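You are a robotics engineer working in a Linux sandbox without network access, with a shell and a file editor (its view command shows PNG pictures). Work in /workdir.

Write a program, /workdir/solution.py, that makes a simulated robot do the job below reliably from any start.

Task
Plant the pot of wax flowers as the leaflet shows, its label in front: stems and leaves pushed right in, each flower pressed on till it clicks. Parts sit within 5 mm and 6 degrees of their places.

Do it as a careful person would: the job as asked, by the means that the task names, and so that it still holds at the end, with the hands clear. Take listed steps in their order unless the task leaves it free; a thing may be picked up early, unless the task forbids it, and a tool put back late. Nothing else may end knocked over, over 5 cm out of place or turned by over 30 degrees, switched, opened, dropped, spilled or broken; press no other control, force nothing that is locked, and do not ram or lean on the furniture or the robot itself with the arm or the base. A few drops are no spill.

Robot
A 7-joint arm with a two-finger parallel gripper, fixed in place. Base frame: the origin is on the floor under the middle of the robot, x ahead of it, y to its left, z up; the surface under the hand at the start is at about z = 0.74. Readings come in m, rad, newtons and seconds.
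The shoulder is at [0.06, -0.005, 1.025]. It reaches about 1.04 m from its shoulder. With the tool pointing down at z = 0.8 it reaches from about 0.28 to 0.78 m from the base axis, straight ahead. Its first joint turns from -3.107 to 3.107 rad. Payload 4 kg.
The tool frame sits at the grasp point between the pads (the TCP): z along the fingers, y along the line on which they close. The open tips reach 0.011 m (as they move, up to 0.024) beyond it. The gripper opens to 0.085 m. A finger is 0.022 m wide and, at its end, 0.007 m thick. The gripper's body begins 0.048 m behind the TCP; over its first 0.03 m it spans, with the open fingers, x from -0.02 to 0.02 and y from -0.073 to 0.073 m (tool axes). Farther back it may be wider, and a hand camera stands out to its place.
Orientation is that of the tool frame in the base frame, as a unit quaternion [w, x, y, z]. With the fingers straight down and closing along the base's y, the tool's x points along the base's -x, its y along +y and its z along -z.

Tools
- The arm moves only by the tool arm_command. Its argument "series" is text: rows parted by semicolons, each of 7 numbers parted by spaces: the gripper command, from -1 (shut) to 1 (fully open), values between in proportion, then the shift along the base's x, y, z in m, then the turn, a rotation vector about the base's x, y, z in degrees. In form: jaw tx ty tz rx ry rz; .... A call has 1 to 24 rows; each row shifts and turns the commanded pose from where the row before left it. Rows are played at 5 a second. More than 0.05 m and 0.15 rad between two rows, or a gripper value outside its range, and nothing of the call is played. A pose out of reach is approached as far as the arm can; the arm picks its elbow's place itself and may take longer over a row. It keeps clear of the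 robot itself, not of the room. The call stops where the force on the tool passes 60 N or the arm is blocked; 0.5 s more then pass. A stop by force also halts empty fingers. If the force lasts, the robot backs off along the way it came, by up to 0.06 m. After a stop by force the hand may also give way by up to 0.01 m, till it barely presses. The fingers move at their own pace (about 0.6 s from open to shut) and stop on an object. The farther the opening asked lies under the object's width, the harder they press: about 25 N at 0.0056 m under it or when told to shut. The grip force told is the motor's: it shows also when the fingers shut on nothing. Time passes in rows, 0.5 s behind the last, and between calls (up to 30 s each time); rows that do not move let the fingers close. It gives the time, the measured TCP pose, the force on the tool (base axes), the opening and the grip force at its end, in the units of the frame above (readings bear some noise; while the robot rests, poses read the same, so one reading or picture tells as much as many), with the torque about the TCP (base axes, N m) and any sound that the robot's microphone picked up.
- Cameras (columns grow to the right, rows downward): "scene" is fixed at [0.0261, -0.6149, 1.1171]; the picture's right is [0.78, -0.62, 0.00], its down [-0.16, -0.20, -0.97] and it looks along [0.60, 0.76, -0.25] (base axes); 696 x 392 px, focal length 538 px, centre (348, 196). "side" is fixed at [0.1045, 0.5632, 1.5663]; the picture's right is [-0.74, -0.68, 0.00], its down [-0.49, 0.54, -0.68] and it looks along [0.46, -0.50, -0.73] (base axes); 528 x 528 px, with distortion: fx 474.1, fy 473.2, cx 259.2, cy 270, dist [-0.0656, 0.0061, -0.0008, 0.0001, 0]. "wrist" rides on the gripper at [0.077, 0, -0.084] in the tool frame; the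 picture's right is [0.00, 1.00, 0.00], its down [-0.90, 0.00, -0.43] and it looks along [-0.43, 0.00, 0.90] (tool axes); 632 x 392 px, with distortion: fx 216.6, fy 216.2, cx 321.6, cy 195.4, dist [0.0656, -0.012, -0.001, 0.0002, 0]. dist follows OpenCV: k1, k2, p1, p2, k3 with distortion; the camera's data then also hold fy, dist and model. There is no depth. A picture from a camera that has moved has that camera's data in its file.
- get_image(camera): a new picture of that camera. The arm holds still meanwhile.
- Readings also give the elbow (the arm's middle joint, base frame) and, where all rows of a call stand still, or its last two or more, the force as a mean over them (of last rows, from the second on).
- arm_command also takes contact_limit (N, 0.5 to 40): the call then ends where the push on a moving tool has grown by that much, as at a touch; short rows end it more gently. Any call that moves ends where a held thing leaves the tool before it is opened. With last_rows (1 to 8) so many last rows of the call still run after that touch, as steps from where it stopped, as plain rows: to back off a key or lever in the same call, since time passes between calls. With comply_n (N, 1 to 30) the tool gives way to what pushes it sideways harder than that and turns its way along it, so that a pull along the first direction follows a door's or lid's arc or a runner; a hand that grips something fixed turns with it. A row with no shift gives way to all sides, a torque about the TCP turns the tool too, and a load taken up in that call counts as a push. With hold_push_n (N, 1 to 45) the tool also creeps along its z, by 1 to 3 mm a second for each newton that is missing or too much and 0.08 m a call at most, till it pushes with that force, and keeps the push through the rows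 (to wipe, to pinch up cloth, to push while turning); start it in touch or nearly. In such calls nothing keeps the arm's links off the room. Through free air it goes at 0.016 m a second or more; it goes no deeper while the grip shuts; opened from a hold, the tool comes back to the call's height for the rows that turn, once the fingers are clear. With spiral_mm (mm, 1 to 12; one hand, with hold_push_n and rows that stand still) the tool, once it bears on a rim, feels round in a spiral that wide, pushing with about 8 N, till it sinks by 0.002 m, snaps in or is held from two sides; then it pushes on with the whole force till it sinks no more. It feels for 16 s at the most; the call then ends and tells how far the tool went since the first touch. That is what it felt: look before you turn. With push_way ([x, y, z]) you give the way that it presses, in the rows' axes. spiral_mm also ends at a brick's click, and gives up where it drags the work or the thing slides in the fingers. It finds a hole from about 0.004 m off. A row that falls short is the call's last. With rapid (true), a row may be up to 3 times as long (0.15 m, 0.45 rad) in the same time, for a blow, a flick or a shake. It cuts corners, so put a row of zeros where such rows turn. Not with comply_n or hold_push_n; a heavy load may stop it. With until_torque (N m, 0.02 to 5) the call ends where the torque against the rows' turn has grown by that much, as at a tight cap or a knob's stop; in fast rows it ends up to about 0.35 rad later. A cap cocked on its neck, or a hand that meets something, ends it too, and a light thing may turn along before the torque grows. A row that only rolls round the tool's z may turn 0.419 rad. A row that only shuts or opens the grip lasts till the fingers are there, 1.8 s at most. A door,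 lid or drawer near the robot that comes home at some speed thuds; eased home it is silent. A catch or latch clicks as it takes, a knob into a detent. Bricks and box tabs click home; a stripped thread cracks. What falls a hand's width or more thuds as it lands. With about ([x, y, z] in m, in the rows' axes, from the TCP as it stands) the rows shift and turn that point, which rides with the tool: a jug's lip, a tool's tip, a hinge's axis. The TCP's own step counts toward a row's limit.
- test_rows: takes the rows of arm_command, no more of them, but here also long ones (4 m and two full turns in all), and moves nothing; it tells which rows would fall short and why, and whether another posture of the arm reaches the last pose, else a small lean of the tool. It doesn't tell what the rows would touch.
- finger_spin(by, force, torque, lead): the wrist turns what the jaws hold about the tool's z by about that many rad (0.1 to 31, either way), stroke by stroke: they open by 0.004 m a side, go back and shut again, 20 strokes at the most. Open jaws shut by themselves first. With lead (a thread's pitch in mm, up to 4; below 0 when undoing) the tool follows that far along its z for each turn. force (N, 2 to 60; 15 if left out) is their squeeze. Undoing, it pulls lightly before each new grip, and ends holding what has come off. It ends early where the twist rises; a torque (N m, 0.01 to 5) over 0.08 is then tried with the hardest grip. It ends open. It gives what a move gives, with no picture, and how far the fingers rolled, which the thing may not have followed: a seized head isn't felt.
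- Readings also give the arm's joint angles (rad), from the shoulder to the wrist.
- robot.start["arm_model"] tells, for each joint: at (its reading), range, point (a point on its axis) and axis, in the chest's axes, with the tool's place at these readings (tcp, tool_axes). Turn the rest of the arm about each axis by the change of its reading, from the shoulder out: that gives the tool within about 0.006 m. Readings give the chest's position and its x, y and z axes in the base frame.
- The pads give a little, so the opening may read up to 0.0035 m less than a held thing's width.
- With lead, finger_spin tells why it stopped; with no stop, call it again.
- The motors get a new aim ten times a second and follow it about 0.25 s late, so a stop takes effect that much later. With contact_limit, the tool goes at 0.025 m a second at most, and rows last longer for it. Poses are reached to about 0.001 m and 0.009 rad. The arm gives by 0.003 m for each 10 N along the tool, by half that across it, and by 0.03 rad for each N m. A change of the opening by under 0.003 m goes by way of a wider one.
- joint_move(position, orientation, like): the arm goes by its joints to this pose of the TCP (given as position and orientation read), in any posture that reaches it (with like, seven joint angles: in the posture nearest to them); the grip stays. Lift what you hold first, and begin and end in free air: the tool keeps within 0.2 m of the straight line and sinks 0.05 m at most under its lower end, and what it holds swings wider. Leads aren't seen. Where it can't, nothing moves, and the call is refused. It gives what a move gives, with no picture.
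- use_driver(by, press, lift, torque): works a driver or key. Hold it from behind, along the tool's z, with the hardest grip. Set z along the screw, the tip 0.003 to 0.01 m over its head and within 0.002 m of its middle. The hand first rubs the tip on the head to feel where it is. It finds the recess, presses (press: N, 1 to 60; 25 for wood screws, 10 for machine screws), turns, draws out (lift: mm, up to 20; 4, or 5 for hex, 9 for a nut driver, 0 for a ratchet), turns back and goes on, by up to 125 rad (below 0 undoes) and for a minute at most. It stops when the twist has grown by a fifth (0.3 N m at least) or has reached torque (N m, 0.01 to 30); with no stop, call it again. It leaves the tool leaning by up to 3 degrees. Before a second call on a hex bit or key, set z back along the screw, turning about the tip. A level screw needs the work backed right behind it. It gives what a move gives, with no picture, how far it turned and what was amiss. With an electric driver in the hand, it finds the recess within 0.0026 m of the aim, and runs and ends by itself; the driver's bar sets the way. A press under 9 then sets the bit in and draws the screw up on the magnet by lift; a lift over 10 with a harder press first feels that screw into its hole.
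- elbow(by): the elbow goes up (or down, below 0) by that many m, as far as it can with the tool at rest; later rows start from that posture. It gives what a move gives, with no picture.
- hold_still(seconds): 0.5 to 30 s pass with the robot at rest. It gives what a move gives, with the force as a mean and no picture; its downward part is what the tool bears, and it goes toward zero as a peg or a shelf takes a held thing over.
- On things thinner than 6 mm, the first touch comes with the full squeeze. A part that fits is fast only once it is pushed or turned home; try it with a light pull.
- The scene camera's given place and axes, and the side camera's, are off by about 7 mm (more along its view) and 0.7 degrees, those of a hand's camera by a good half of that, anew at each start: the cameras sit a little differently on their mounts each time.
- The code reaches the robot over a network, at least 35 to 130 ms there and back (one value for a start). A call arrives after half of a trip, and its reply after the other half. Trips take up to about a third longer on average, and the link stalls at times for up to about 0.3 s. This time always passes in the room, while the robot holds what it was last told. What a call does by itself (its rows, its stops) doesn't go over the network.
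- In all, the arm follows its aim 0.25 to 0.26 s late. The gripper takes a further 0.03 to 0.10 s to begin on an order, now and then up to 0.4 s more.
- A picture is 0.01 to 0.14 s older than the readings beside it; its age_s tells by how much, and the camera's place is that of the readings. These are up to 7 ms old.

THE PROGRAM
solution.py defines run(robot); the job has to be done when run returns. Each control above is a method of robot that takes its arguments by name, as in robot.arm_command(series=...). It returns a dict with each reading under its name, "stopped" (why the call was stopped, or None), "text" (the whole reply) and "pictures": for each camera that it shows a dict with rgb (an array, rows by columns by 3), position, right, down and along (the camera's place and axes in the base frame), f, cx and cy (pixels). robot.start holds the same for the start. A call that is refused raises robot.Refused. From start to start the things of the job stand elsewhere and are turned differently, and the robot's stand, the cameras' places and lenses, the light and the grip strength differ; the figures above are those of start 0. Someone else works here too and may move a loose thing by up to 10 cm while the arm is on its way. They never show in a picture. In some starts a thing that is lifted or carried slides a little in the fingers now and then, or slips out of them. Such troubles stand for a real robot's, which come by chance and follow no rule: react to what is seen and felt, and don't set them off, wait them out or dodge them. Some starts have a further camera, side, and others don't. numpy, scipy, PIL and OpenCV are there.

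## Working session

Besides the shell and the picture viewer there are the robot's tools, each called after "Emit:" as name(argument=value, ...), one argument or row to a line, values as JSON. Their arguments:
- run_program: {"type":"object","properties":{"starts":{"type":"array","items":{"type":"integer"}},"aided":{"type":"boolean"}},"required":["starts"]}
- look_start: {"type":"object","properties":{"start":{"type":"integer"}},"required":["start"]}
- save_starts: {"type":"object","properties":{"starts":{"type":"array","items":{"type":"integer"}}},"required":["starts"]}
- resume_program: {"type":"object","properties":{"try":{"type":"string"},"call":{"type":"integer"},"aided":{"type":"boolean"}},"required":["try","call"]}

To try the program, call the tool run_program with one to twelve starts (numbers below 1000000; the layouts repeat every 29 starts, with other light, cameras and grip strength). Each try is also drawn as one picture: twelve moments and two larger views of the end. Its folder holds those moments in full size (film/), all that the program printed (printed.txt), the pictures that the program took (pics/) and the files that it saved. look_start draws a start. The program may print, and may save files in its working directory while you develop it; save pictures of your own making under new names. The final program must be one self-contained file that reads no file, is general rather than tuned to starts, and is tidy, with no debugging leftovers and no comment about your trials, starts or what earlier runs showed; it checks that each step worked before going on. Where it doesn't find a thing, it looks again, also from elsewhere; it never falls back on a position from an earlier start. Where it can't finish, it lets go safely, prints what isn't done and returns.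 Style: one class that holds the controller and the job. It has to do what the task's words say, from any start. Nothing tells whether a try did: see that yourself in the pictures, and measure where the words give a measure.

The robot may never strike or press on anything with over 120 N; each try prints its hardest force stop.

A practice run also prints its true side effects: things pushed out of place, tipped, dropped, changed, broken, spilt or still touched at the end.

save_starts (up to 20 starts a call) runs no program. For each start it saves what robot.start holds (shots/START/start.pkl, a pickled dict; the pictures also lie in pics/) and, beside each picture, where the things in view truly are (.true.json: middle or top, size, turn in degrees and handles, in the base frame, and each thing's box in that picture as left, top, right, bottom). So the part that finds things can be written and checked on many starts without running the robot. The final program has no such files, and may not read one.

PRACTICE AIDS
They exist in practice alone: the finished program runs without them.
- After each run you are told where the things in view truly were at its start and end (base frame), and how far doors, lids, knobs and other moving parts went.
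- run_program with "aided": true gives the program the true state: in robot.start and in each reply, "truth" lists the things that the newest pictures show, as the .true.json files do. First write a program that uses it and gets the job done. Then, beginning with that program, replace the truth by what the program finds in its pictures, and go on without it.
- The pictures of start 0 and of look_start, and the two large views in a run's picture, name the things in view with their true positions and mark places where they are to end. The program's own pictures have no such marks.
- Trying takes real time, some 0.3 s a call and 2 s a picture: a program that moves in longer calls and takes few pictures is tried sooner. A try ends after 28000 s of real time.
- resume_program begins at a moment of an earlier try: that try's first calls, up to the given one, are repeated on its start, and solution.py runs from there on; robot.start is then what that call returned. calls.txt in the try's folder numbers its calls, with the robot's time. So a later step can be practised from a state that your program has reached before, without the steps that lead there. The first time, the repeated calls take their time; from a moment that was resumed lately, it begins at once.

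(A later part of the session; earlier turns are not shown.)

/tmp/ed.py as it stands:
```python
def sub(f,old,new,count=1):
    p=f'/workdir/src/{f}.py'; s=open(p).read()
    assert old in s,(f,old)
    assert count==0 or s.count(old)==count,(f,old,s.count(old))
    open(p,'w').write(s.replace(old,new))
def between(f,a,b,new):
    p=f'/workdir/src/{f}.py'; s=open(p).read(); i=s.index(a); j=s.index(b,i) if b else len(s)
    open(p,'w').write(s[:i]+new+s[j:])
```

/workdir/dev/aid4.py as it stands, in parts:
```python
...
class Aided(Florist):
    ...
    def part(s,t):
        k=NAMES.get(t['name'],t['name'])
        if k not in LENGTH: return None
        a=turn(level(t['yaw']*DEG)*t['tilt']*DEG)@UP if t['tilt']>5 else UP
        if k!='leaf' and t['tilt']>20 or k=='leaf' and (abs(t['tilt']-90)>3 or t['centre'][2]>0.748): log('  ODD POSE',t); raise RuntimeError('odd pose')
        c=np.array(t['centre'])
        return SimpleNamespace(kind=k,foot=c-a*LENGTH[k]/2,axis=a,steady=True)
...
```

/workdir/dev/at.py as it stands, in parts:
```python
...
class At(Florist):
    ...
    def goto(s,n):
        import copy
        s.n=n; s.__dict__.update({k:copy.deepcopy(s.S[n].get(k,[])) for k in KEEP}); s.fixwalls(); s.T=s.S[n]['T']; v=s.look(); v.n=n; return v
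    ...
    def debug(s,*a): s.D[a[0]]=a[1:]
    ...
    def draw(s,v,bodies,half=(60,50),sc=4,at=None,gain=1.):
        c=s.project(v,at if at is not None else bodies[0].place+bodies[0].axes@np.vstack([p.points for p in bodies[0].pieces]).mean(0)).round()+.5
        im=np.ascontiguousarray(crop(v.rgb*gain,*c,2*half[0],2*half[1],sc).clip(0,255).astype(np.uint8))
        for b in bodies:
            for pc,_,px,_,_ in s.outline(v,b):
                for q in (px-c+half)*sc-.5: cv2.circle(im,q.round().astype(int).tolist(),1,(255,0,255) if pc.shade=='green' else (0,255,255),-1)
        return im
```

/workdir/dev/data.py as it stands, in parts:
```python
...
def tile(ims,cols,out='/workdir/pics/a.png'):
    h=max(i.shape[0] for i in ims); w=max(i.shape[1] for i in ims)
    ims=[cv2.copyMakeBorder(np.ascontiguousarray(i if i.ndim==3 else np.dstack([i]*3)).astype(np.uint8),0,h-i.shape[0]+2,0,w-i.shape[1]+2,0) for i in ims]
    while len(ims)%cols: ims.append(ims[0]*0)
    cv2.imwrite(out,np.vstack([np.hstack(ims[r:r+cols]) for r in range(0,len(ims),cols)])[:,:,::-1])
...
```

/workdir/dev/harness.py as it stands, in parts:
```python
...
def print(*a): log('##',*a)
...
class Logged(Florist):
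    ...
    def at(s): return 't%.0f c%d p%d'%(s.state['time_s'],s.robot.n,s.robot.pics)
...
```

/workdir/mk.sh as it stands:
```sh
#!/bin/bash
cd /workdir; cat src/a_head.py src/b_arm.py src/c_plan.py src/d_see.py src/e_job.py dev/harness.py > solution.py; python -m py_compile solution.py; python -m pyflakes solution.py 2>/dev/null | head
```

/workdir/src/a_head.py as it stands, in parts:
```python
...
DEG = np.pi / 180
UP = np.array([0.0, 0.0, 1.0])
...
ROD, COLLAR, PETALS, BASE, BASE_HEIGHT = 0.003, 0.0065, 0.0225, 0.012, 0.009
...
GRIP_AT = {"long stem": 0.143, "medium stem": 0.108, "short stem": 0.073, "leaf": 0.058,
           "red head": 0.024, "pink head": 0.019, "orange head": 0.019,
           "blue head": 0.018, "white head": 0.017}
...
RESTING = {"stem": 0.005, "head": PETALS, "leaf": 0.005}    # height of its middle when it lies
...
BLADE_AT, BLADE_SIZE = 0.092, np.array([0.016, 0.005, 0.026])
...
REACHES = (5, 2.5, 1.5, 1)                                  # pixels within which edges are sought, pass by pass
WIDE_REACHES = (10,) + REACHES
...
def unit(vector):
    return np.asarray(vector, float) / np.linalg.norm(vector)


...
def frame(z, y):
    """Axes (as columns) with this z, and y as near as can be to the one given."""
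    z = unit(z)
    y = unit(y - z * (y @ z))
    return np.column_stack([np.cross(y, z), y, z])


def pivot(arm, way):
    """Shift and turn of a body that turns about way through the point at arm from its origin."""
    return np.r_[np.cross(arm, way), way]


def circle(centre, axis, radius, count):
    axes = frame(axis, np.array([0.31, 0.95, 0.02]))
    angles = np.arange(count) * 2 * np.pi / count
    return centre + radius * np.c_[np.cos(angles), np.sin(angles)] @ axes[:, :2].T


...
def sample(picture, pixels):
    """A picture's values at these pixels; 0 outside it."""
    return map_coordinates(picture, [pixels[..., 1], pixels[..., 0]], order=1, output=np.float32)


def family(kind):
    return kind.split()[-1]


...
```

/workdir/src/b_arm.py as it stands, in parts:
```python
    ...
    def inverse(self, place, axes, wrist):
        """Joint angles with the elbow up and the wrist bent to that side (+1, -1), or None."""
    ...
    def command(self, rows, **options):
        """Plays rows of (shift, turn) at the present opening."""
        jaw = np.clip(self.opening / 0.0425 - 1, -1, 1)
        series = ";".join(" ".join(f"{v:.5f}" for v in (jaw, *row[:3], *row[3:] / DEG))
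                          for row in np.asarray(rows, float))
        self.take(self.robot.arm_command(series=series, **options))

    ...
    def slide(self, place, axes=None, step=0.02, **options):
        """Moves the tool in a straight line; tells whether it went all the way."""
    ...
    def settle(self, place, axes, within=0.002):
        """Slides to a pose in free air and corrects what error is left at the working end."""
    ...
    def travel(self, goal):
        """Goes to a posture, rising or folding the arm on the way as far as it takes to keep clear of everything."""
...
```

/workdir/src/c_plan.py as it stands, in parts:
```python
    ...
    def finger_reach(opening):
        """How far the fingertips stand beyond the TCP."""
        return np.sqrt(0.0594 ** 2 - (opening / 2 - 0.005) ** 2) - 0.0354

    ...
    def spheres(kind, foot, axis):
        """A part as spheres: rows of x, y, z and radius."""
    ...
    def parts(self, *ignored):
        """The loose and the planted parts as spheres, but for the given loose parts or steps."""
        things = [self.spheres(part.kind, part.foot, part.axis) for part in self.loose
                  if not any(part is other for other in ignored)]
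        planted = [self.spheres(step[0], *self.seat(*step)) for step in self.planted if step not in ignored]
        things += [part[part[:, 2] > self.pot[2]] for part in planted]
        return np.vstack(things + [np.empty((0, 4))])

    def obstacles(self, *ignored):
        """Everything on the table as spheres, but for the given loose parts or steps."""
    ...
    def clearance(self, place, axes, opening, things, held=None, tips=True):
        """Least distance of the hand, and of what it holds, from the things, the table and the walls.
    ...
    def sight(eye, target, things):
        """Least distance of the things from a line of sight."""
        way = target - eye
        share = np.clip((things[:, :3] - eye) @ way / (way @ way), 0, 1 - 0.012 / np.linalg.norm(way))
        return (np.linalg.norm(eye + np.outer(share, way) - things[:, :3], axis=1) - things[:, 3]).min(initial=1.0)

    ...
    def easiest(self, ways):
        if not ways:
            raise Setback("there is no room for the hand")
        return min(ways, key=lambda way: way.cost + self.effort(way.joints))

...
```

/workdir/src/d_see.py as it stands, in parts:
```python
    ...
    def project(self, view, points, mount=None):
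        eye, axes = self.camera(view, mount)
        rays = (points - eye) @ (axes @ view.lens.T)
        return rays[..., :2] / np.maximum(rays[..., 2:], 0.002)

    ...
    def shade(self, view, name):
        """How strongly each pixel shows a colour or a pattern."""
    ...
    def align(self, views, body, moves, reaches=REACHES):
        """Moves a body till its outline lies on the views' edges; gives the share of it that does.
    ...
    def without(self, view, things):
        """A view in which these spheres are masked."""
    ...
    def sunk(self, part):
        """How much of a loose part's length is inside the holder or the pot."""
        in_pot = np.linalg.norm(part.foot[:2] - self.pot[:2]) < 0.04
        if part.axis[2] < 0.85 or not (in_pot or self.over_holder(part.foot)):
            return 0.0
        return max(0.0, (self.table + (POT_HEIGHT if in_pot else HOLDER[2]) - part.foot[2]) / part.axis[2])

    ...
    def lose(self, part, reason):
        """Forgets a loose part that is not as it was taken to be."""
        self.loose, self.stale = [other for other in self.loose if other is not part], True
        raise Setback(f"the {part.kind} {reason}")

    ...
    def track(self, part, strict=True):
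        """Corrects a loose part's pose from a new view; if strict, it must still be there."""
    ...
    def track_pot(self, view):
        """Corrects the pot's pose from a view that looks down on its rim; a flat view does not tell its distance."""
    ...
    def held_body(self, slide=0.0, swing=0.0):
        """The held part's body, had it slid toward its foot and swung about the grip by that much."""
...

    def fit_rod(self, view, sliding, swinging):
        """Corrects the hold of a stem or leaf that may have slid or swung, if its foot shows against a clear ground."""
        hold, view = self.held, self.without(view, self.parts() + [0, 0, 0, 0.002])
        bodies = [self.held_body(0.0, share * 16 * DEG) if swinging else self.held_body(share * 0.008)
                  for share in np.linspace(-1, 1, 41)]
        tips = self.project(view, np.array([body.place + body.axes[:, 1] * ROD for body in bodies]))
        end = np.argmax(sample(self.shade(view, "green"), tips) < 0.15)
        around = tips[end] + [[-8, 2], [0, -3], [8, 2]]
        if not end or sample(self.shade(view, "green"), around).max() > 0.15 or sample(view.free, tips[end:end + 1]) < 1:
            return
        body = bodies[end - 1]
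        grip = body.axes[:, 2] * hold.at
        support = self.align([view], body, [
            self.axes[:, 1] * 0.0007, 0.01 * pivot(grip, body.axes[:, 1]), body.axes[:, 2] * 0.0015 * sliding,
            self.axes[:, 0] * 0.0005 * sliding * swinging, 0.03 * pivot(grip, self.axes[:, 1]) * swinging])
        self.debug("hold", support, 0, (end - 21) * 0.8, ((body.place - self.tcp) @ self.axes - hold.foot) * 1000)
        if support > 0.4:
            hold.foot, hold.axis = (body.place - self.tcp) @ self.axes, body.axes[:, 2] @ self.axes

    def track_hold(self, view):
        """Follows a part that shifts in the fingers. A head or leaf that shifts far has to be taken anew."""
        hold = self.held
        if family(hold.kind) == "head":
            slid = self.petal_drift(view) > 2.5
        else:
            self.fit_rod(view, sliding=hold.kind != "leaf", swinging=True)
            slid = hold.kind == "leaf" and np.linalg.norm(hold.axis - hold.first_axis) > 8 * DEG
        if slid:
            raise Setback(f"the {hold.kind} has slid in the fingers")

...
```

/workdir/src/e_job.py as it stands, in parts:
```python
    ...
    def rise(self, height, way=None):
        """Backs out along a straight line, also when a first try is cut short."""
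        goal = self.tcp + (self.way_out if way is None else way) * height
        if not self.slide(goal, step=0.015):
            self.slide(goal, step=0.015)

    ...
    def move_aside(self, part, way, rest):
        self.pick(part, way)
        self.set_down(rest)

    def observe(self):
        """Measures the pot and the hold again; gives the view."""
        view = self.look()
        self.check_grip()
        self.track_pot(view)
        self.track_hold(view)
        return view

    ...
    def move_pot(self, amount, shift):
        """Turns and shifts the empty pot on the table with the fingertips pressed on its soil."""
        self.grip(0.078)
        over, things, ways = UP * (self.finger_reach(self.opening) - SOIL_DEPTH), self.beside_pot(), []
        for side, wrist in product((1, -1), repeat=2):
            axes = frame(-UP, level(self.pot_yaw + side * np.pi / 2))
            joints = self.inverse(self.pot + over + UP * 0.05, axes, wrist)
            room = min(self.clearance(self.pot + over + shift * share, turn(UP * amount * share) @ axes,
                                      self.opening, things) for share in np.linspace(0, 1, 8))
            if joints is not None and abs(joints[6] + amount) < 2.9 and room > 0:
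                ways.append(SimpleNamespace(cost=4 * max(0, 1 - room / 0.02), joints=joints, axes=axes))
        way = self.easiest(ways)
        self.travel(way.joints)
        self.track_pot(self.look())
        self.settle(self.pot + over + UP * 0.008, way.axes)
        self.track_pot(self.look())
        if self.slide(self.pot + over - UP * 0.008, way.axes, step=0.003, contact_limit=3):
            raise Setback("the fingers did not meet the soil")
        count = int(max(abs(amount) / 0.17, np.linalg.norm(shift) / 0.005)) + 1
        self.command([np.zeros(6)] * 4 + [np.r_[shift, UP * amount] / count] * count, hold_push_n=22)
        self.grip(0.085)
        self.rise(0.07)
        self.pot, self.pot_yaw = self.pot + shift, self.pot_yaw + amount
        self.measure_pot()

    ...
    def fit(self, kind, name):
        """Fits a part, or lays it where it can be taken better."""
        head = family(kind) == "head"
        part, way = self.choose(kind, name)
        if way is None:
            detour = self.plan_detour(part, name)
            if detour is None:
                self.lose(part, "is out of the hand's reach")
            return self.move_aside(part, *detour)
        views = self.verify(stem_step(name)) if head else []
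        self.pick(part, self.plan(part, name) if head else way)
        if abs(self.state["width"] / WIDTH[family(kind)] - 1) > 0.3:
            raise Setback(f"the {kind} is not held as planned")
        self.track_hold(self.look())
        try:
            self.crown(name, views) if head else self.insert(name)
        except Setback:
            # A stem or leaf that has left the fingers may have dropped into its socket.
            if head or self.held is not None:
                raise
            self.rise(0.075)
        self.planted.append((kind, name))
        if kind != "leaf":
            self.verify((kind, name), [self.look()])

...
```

View /workdir/runs/034_start21/film.png

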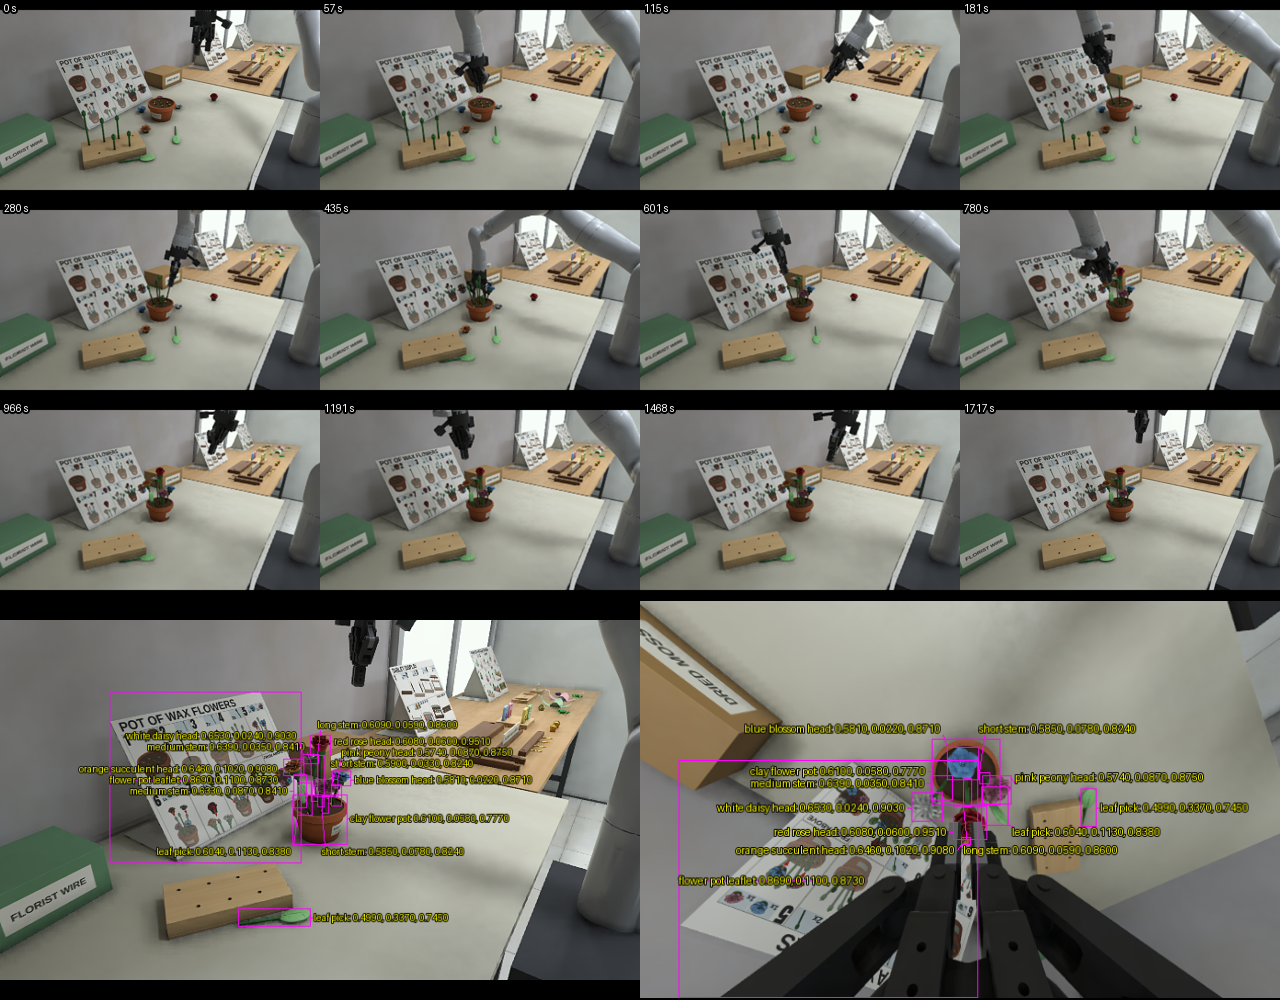

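```bash
cd /workdir; rm -rf /tmp/src_bak5; cp -r src /tmp/src_bak5; cat > /tmp/e1.py <<'EOF'
exec(open('/tmp/ed.py').read())
sub('e_job','''        count = int(max(abs(amount) / 0.17, np.linalg.norm(shift) / 0.005)) + 1
''','''        count = min(int(max(abs(amount) / 0.14, np.linalg.norm(shift) / 0.005)) + 1, 20)
''')
sub('e_job','''    def observe(self):''','''    def drag(self, part):
        """Draws a part into the open that the fingers cannot get round, with their tips pressed on it."""
        things, load = self.obstacles(part), self.spheres(part.kind, part.foot, part.axis)
        along = BLADE_AT if part.kind == "leaf" else GRIP_AT[part.kind]

        def top():
            return part.foot + part.axis * along + UP * RESTING[family(part.kind)]

        def freedom(shift):
            rooms = [(cdist(load[:, :3] + shift * share, things[:, :3]) - load[:, 3:]).min() for share in (0.2, 1)]
            return 3 * rooms[0] + min(rooms[1], 0.06) - np.linalg.norm(self.bare - top() - shift, axis=1).min()

        shift, ways = max(circle(np.zeros(3), UP, 0.05, 16), key=freedom), []
        for lean, across, wrist in product((0.0, 0.45), circle(np.zeros(3), UP, 1.0, 24), (1, -1)):
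            axes = frame(-UP - unit(shift) * lean, across)
            back = UP * 0.011 * abs(axes[2, 0]) - axes[:, 2] * self.finger_reach(0.002)
            joints = self.inverse(top() + back + UP * 0.05, axes, wrist)
            room = min(self.clearance(top() + back + step, axes, 0.002, things, tips=False)
                       for step in (UP * 0.05, UP * 0.02, 0 * UP, shift / 2, shift))
            if joints is not None and room > 0:
                ways.append(SimpleNamespace(cost=4 * max(0, 1 - room / 0.01) + lean, joints=joints, axes=axes, back=back))
        self.stale = True
        way = self.easiest(ways)
        self.grip(0.002)
        self.travel(way.joints)
        self.track(part)
        self.settle(top() + way.back + UP * 0.012, way.axes)
        if not self.slide(top() + way.back - UP * 0.012, way.axes, step=0.003, contact_limit=3):
            self.command([np.zeros(6)] * 4 + [np.r_[shift, 0, 0, 0] / 12] * 12, hold_push_n=6, push_way=[0, 0, -1])
        self.rise(0.075)

    def observe(self):''')
sub('e_job','''            if detour is None:
                self.lose(part, "is out of the hand's reach")
            return self.move_aside(part, *detour)
''','''            if detour is None and self.sunk(part):
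                self.lose(part, "is out of the hand's reach")
            return self.drag(part) if detour is None else self.move_aside(part, *detour)
''')
between('d_see','''    def fit_rod(''','''    def track_hold(''','''    def fit_rod(self, view, sliding, swinging):
        """Corrects the hold of a stem or leaf. That it has slid or swung shows only with its foot against a clear ground."""
        hold, view = self.held, self.without(view, self.parts() + [0, 0, 0, 0.002])
        bodies = [self.held_body(0.0, share * 16 * DEG) if swinging else self.held_body(share * 0.008)
                  for share in np.linspace(-1, 1, 41)]
        tips = self.project(view, np.array([body.place + body.axes[:, 1] * ROD for body in bodies]))
        end = np.argmax(sample(self.shade(view, "green"), tips) < 0.15)
        around = tips[end] + [[-8, 2], [0, -3], [8, 2]]
        clear = end and sample(self.shade(view, "green"), around).max() < 0.15 and sample(view.free, tips[[end]]) == 1
        body = bodies[end - 1] if clear else self.held_body()
        grip = body.axes[:, 2] * hold.at
        moves = [self.axes[:, 1] * 0.0007, 0.015 * pivot(grip, body.axes[:, 1])]
        if clear:
            moves += [body.axes[:, 2] * 0.0015 * sliding, self.axes[:, 0] * 0.0005 * sliding * swinging,
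                      0.03 * pivot(grip, self.axes[:, 1]) * swinging]
        support = self.align([view], body, moves)
        self.debug("hold", support, clear * 0.001, (end - 21) * 0.8, ((body.place - self.tcp) @ self.axes - hold.foot) * 1000)
        if support > 0.4:
            hold.foot, hold.axis = (body.place - self.tcp) @ self.axes, body.axes[:, 2] @ self.axes

''')
EOF
python /tmp/e1.py; cat /tmp/t10.py; ls /tmp/snap_*
```

```text
exec(open('dev/at.py').read())
ims=[]
for run,N in (('034_start14',(163,164,165,166,167,175)),('033_start9',(172,176))):
  s=At(run)
  for n in N:
    v=s.goto(n)
    if s.held is None: continue
    b=s.held_body(); t=s.near('leaf',s.tcp)
    ax=b.axes[:,2]; print(n,s.S[n]['by'][:2],'yaw est %.1f true %.1f'%(np.degrees(np.arctan2(ax[1],ax[0]))+90,t['yaw']),t['tilt'],s.held.foot,s.held.axis)
    ims.append(s.draw(v,[b,s.pot_body(s.pot,s.pot_yaw)],half=(38,45),sc=6,at=b.place,gain=1.5))
tile(ims,4,'pics/a.png')
/tmp/snap_027_start0.pkl
/tmp/snap_027_start32.pkl
/tmp/snap_027_start44.pkl
/tmp/snap_027_start57.pkl
/tmp/snap_028_start1.pkl
/tmp/snap_028_start10.pkl
/tmp/snap_028_start12.pkl
/tmp/snap_028_start13.pkl
/tmp/snap_028_start16.pkl
/tmp/snap_028_start18.pkl
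/tmp/snap_028_start19.pkl
/tmp/snap_028_start2.pkl
/tmp/snap_028_start4.pkl
/tmp/snap_028_start5.pkl
/tmp/snap_028_start6.pkl
/tmp/snap_028_start9.pkl
/tmp/snap_029_start13.pkl
/tmp/snap_029_start16.pkl
/tmp/snap_033_start10.pkl
/tmp/snap_033_start14.pkl
/tmp/snap_033_start18.pkl
/tmp/snap_033_start7.pkl
/tmp/snap_033_start8.pkl
/tmp/snap_033_start9.pkl
/tmp/snap_034_start10.pkl
/tmp/snap_034_start14.pkl
/tmp/snap_034_start21.pkl
```

```bash
cd /workdir; cat > /tmp/t11.py <<'EOF'
exec(open('dev/at.py').read())
ims=[]
for run in sys.argv[1:]:
  s=At(run); last=None
  for n in s.S:
    h=s.S[n]['held']
    if h is None or h.kind!='leaf' or 'observe' not in s.S[n]['by']: continue
    v=s.goto(n)
    try: s.track_pot(v)
    except Setback: continue
    s.D.pop('hold',None); s.fit_rod(v,False,True); d=s.D['hold']
    print(run,n,s.S[n]['by'][1:3],'sup %.2f clear %d'%(d[0],d[1]>0),d[3].round(1),'foot y %.1f'%(s.held.foot[1]*1000))
    b=s.held_body()
    ims.append(s.draw(v,[b],half=(22,40),sc=5,at=b.place+b.axes[:,2]*.012,gain=1.5))
tile(ims[:28],7,'pics/a.png')
EOF
python /tmp/t11.py 034_start14 033_start9
```

```text
034_start14 149 ['hover', 'hover'] sup 0.65 clear 0 [0.  0.1 0. ] foot y -1.3
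034_start14 150 ['insert', 'fit'] sup 0.77 clear 0 [0.  0.7 0. ] foot y -0.7
034_start14 151 ['insert', 'fit'] sup 0.00 clear 0 [0. 0. 0.] foot y -1.4
034_start14 165 ['hover', 'hover'] sup 0.10 clear 0 [0.  0.2 0. ] foot y -1.3
034_start14 166 ['insert', 'fit'] sup 0.79 clear 0 [0.  1.4 0. ] foot y 0.1
034_start14 167 ['insert', 'fit'] sup 0.78 clear 0 [0.  1.6 0. ] foot y 0.3
034_start14 168 ['insert', 'fit'] sup 0.14 clear 0 [0.  0.1 0. ] foot y -1.3
034_start14 169 ['insert', 'fit'] sup 0.07 clear 0 [0. 0. 0.] foot y -1.3
034_start14 170 ['insert', 'fit'] sup 0.00 clear 0 [0. 0. 0.] foot y -1.3
034_start14 171 ['insert', 'fit'] sup 0.08 clear 0 [0. 0. 0.] foot y -1.3
034_start14 172 ['insert', 'fit'] sup 0.07 clear 0 [0. 0. 0.] foot y -1.3
034_start14 173 ['insert', 'fit'] sup 0.03 clear 0 [0.  0.1 0. ] foot y -1.3
034_start14 174 ['insert', 'fit'] sup 0.00 clear 0 [-0.  0. -0.] foot y -1.3
034_start14 175 ['insert', 'fit'] sup 0.04 clear 0 [0.  0.3 0. ] foot y -1.3
034_start14 176 ['insert', 'fit'] sup 0.02 clear 0 [-0. -0. -0.] foot y -1.3
034_start14 177 ['insert', 'fit'] sup 0.81 clear 0 [0.  2.2 0. ] foot y 1.0
034_start14 186 ['hover', 'hover'] sup 0.02 clear 0 [0. 0. 0.] foot y -1.1
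034_start14 187 ['insert', 'fit'] sup 0.00 clear 0 [0.  0.1 0. ] foot y -1.1
034_start14 188 ['insert', 'fit'] sup 0.00 clear 0 [0.  0.7 0. ] foot y -1.1
033_start9 147 ['hover', 'hover'] sup 0.77 clear 0 [0.  0.1 0. ] foot y 0.2
033_start9 148 ['insert', 'fit'] sup 0.81 clear 0 [-0.  -0.3 -0. ] foot y -0.2
033_start9 149 ['insert', 'fit'] sup 0.85 clear 0 [-0.  0. -0.] foot y 0.2
033_start9 170 ['hover', 'hover'] sup 0.69 clear 0 [ 0.  -1.1  0. ] foot y -0.2
033_start9 171 ['insert', 'fit'] sup 0.79 clear 0 [ 0.  -1.5  0. ] foot y -0.6
033_start9 172 ['insert', 'fit'] sup 0.82 clear 0 [ 0.  -1.4  0. ] foot y -0.6
033_start9 173 ['insert', 'fit'] sup 0.86 clear 0 [ 0.  -1.8  0. ] foot y -1.0
033_start9 174 ['insert', 'fit'] sup 0.87 clear 0 [ 0.  -1.6  0. ] foot y -0.7
033_start9 175 ['insert', 'fit'] sup 0.82 clear 0 [ 0.  -1.6  0. ] foot y -0.7
033_start9 176 ['insert', 'fit'] sup 0.80 clear 0 [ 0.  -1.7  0. ] foot y -0.9
033_start9 177 ['insert', 'fit'] sup 0.80 clear 0 [ 0.  -1.4  0. ] foot y -0.6
033_start9 178 ['insert', 'fit'] sup 0.83 clear 0 [ 0.  -1.1  0. ] foot y -0.2
033_start9 179 ['insert', 'fit'] sup 0.87 clear 0 [ 0.  -1.6  0. ] foot y -0.7
033_start9 180 ['insert', 'fit'] sup 0.85 clear 0 [ 0.  -1.6  0. ] foot y -0.8
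033_start9 181 ['insert', 'fit'] sup 0.86 clear 0 [ 0.  -1.3  0. ] foot y -0.5
033_start9 182 ['insert', 'fit'] sup 0.86 clear 0 [ 0.  -1.6  0. ] foot y -0.8
033_start9 191 ['hover', 'hover'] sup 0.58 clear 0 [ 0.  -0.6  0. ] foot y -0.5
033_start9 192 ['insert', 'fit'] sup 0.84 clear 0 [ 0.  -0.5  0. ] foot y -0.5
033_start9 193 ['insert', 'fit'] sup 0.86 clear 0 [ 0.  -0.6  0. ] foot y -0.5/tmp/t11.py:12: DeprecationWarning: Conversion of an array with ndim > 0 to a scalar is deprecated, and will error in future. Ensure you extract a single element from your array before performing this operation. (Deprecated NumPy 1.25.)
  print(run,n,s.S[n]['by'][1:3],'sup %.2f clear %d'%(d[0],d[1]>0),d[3].round(1),'foot y %.1f'%(s.held.foot[1]*1000))
```

View /workdir/pics/a.png

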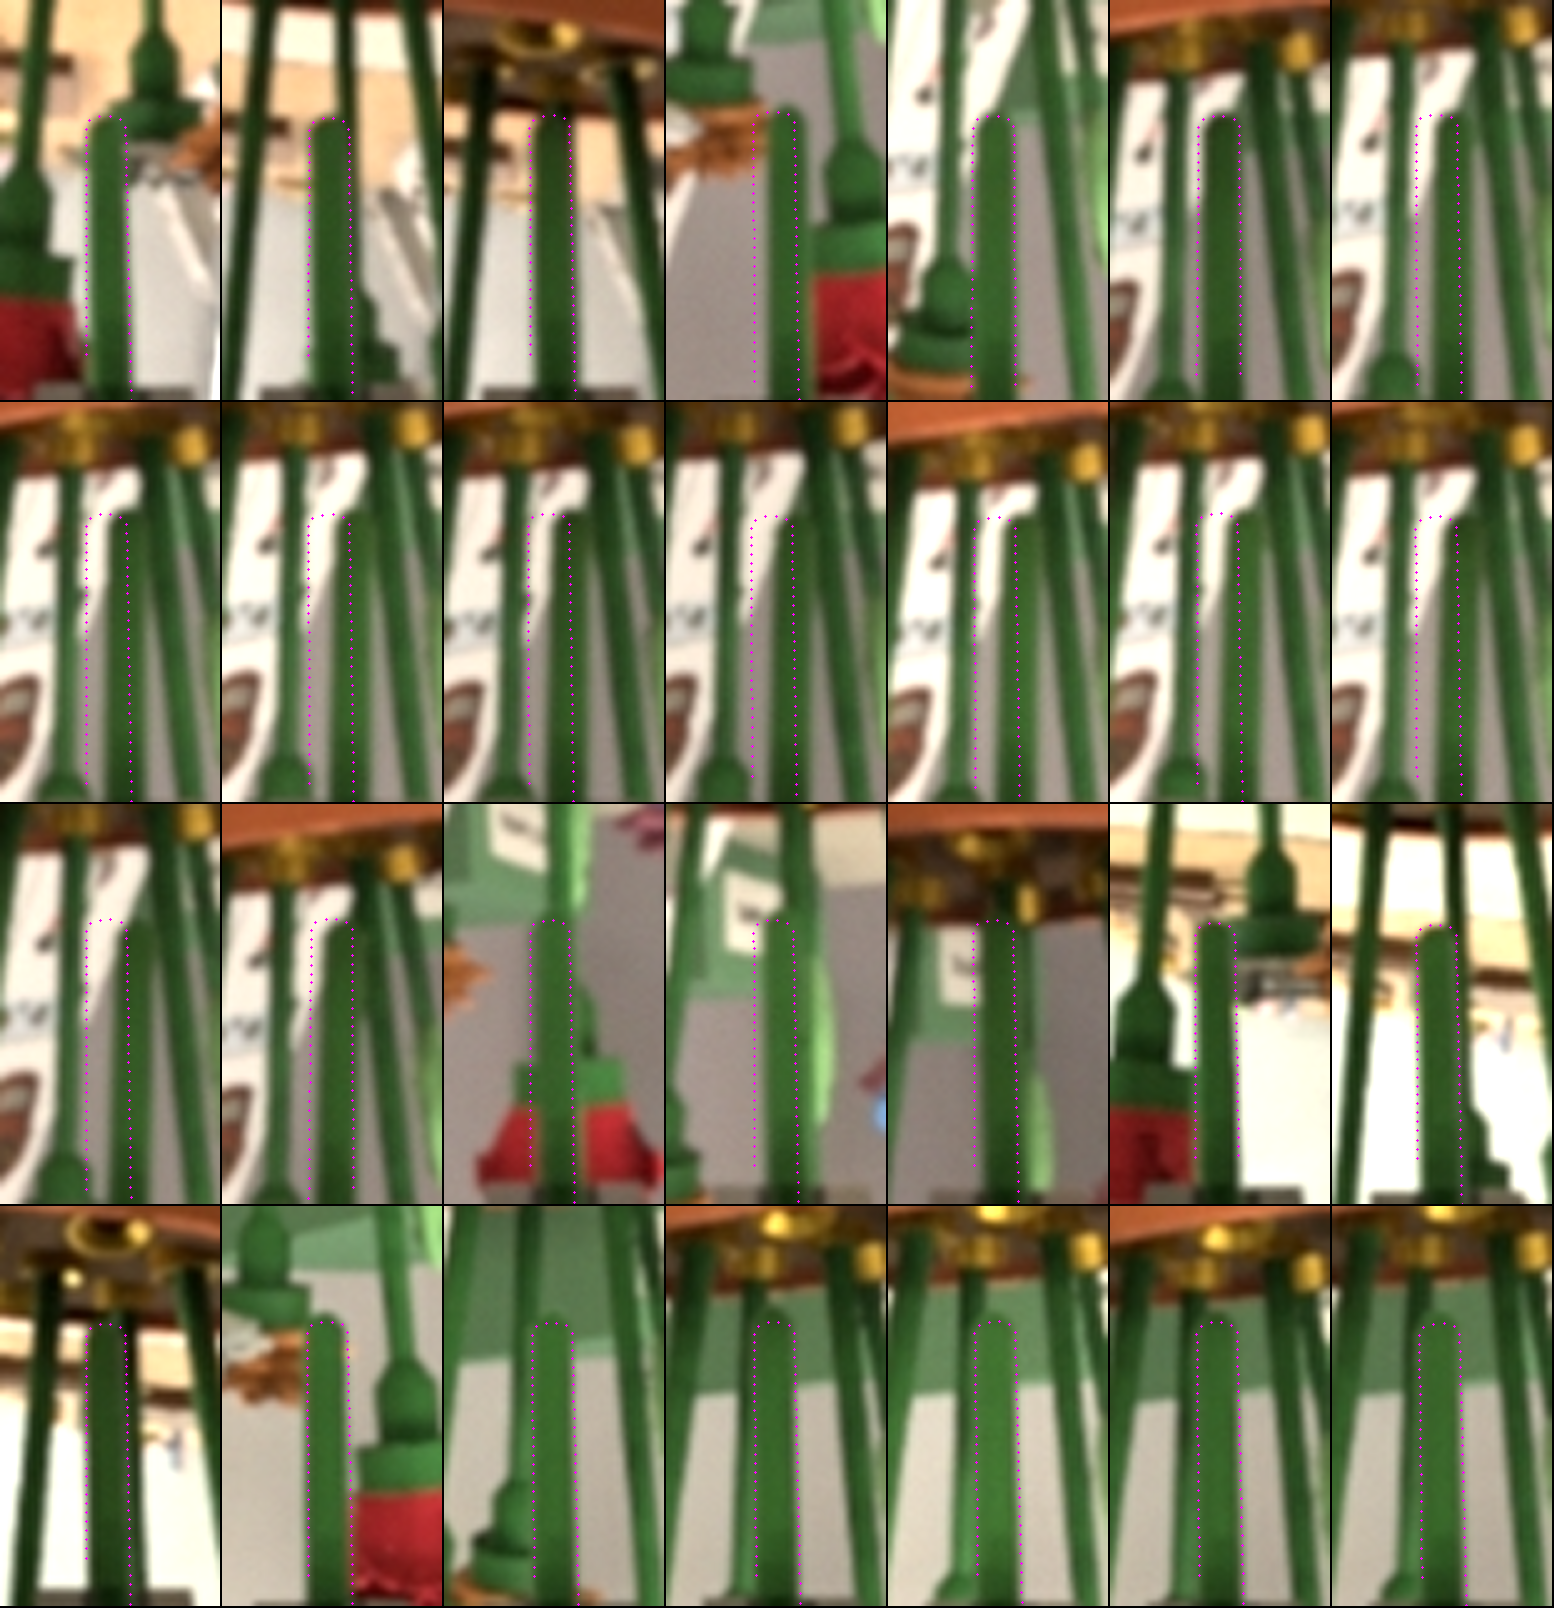

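```bash
cd /workdir; cat > /tmp/e1.py <<'EOF'
exec(open('/tmp/ed.py').read())
sub('d_see','''sample(view.free, tips[[end]]) == 1''','''sample(view.free, tips)[end] == 1''')
sub('d_see','''        body = bodies[end - 1] if clear else self.held_body()
        grip = body.axes[:, 2] * hold.at
        moves = [self.axes[:, 1] * 0.0007, 0.015 * pivot(grip, body.axes[:, 1])]
''','''        body = bodies[end - 1] if clear else self.held_body()
        grip = body.axes[:, 2] * hold.at
        moves = [self.axes[:, 1] * 0.001, 0.02 * pivot(grip, body.axes[:, 1])]
''')
sub('d_see','''        support = self.align([view], body, moves)
        self.debug("hold"''','''        support = self.align([view], body, moves, REACHES if clear else WIDE_REACHES)
        self.debug("hold"''')
EOF
python /tmp/e1.py; python /tmp/t11.py 034_start14 033_start9 | head -24
```

```text
034_start14 149 ['hover', 'hover'] sup 0.65 clear 0 [-0.   0.1 -0. ] foot y -1.3
034_start14 150 ['insert', 'fit'] sup 0.77 clear 0 [0.  0.7 0. ] foot y -0.6
034_start14 151 ['insert', 'fit'] sup 0.00 clear 0 [0. 0. 0.] foot y -1.4
034_start14 165 ['hover', 'hover'] sup 0.64 clear 0 [0.  1.8 0. ] foot y 0.5
034_start14 166 ['insert', 'fit'] sup 0.79 clear 0 [0.  1.4 0. ] foot y 0.2
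034_start14 167 ['insert', 'fit'] sup 0.78 clear 0 [0.  1.9 0. ] foot y 0.6
034_start14 168 ['insert', 'fit'] sup 0.79 clear 0 [0.  2.1 0. ] foot y 0.9
034_start14 169 ['insert', 'fit'] sup 0.52 clear 0 [0. 2. 0.] foot y 0.7
034_start14 170 ['insert', 'fit'] sup 0.00 clear 0 [0. 0. 0.] foot y -1.3
034_start14 171 ['insert', 'fit'] sup 0.07 clear 0 [0.  0.8 0. ] foot y -1.3
034_start14 172 ['insert', 'fit'] sup 0.56 clear 0 [0.  1.9 0. ] foot y 0.7
034_start14 173 ['insert', 'fit'] sup 0.74 clear 0 [0.  2.4 0. ] foot y 1.2
034_start14 174 ['insert', 'fit'] sup 0.00 clear 0 [0. 0. 0.] foot y -1.3
034_start14 175 ['insert', 'fit'] sup 0.03 clear 0 [0.  0.4 0. ] foot y -1.3
034_start14 176 ['insert', 'fit'] sup 0.03 clear 0 [-0.  -0.1 -0. ] foot y -1.3
034_start14 177 ['insert', 'fit'] sup 0.03 clear 0 [0.  0.1 0. ] foot y -1.3
034_start14 186 ['hover', 'hover'] sup 0.00 clear 0 [0. 0. 0.] foot y -1.1
034_start14 187 ['insert', 'fit'] sup 0.33 clear 0 [0.  0.4 0. ] foot y -1.1
034_start14 188 ['insert', 'fit'] sup 0.00 clear 0 [0.  0.8 0. ] foot y -1.1
033_start9 147 ['hover', 'hover'] sup 0.77 clear 0 [0.  0.1 0. ] foot y 0.2
033_start9 148 ['insert', 'fit'] sup 0.81 clear 0 [-0.  -0.3 -0. ] foot y -0.2
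033_start9 149 ['insert', 'fit'] sup 0.85 clear 0 [-0.  0. -0.] foot y 0.1
033_start9 170 ['hover', 'hover'] sup 0.61 clear 0 [ 0.  -1.4  0. ] foot y -0.6
033_start9 171 ['insert', 'fit'] sup 0.77 clear 0 [ 0.  -1.6  0. ] foot y -0.7
```

View /workdir/pics/a.png

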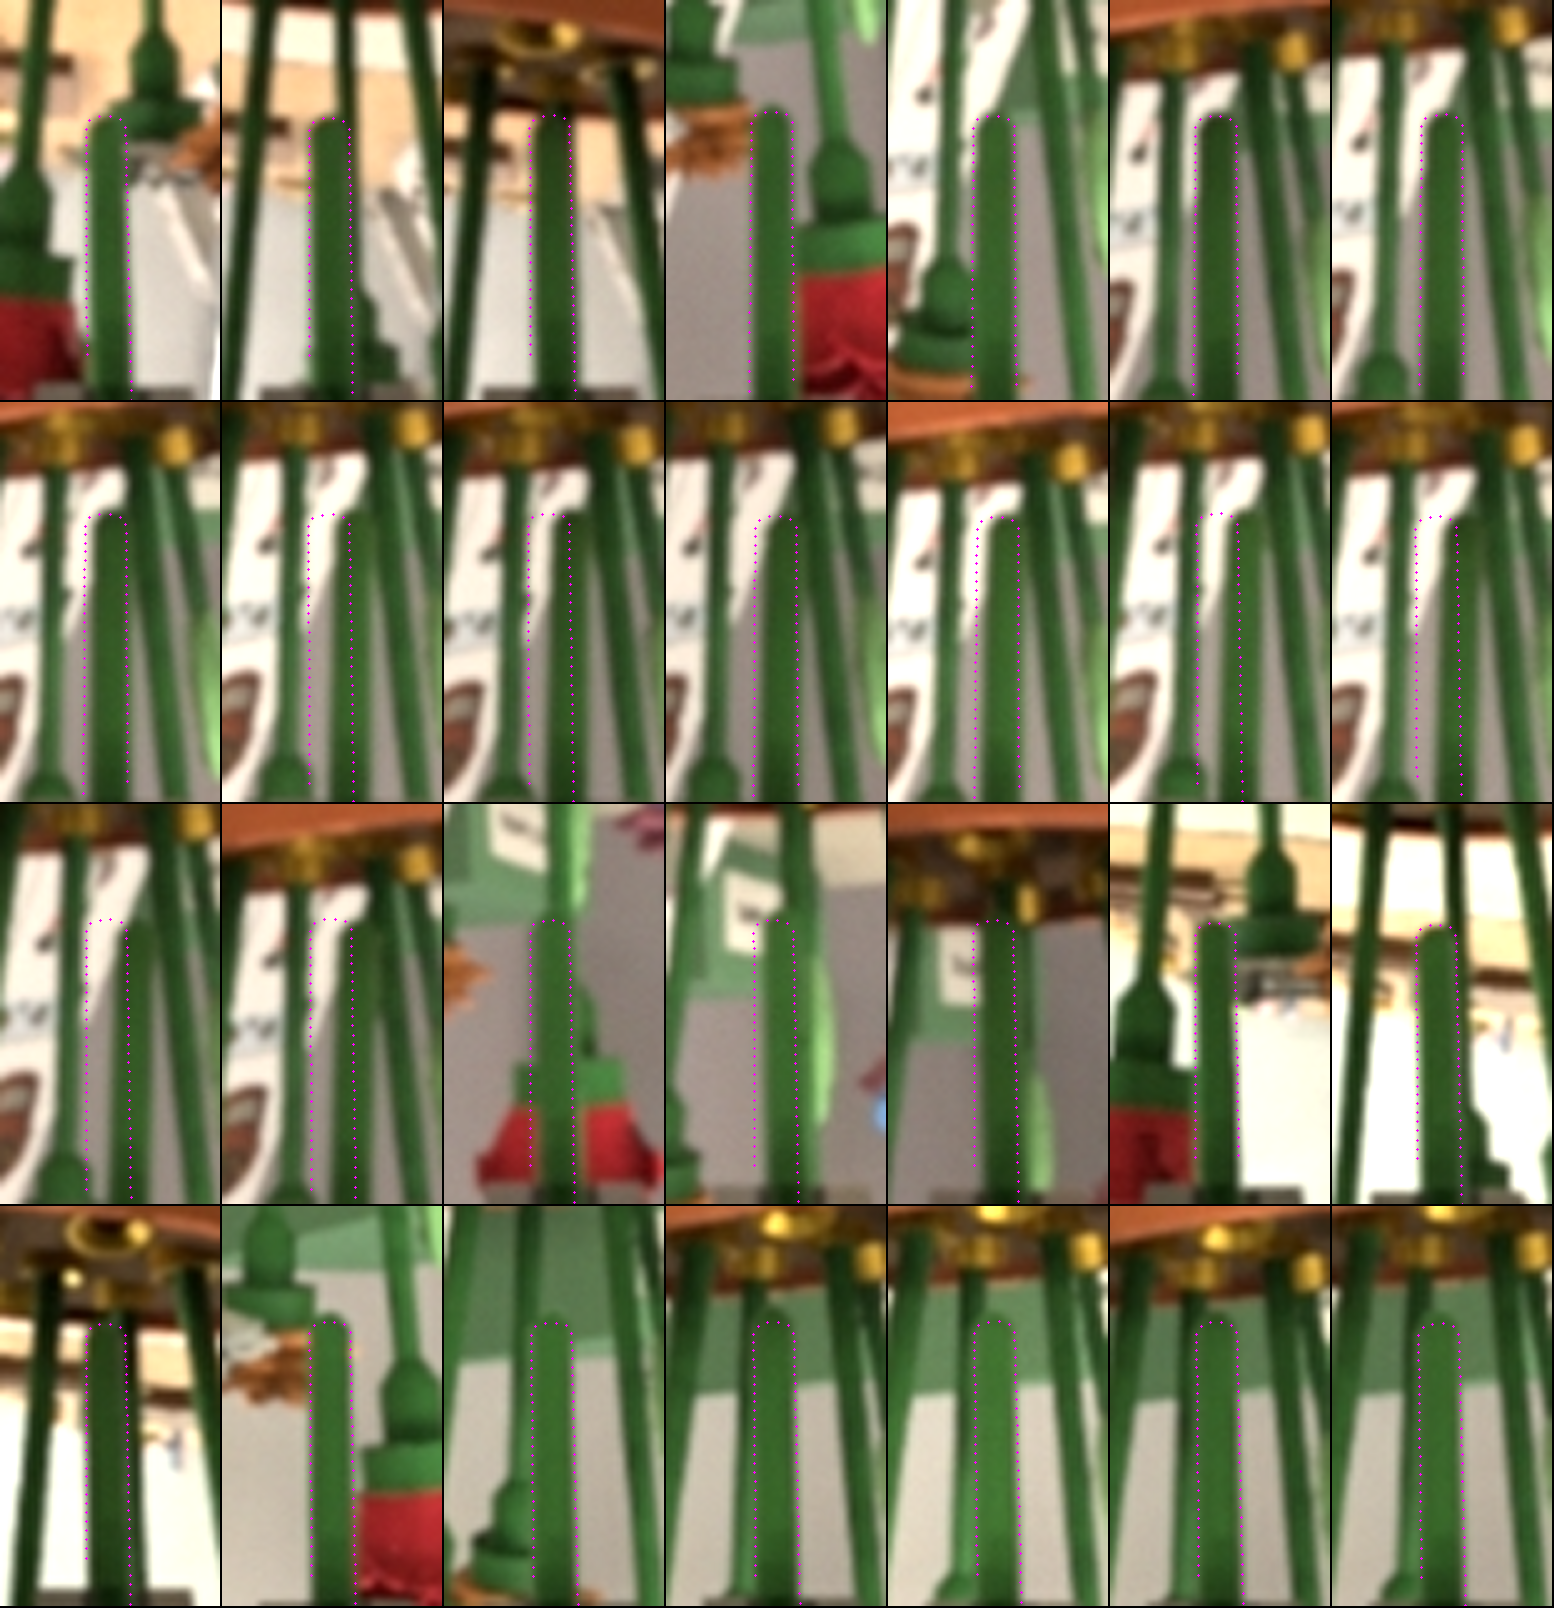

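```bash
cd /workdir; cat > /tmp/e1.py <<'EOF'
exec(open('/tmp/ed.py').read())
between('a_head','''# Where to aim, try by try''','''POT_REACH''','''# Where to aim, try by try, when a part does not go in. A camera leaves most doubt along x, its line of sight.
ROD_NUDGES = 0.0025 * np.array([[0, 0, 1, -1, 0, 0, 2, -2], [0, 0, 0, 0, 0.8, -0.8, 0, 0], [0] * 8]).T
HEAD_NUDGES = 0.001 * np.array([[0, 0, 2, -2, 1, -1, -1, 1], [0, 0, 0, 0, 2, -2, 2, -2], [0] * 8]).T
''')
EOF
python /tmp/e1.py; ./mk.sh
cat > /tmp/t12.py <<'EOF'
exec(open('dev/at.py').read())
s=At('034_start21'); s.goto(191); print(s.loose, len(s.bare))
class Stop(Exception): pass
def grip(o): 
    f=sys._getframe(1).f_locals; print(f['shift'],f['way'],len(f['ways'])); raise Stop
s.grip=grip
import time; t=time.time()
try: s.drag(s.loose[0])
except Stop: print(time.time()-t)
EOF
python /tmp/t12.py
```

```text
[namespace(kind='leaf', foot=array([0.5386, 0.3822, 0.745 ]), axis=array([-0.6551, -0.7555,  0.    ]), steady=True, views=[], seen=[])] 1665
[-0.038   0.0325  0.    ] namespace(cost=0.0, joints=array([ 0.6418,  0.7358,  0.    ,  1.5386, -0.    ,  0.8672,  1.9226]), axes=array([[-0.838 ,  0.5457,  0.    ],
       [ 0.5457,  0.838 , -0.    ],
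       [-0.    ,  0.    , -1.    ]]), back=array([0.    , 0.    , 0.0239])) 69
0.21000051498413086
```

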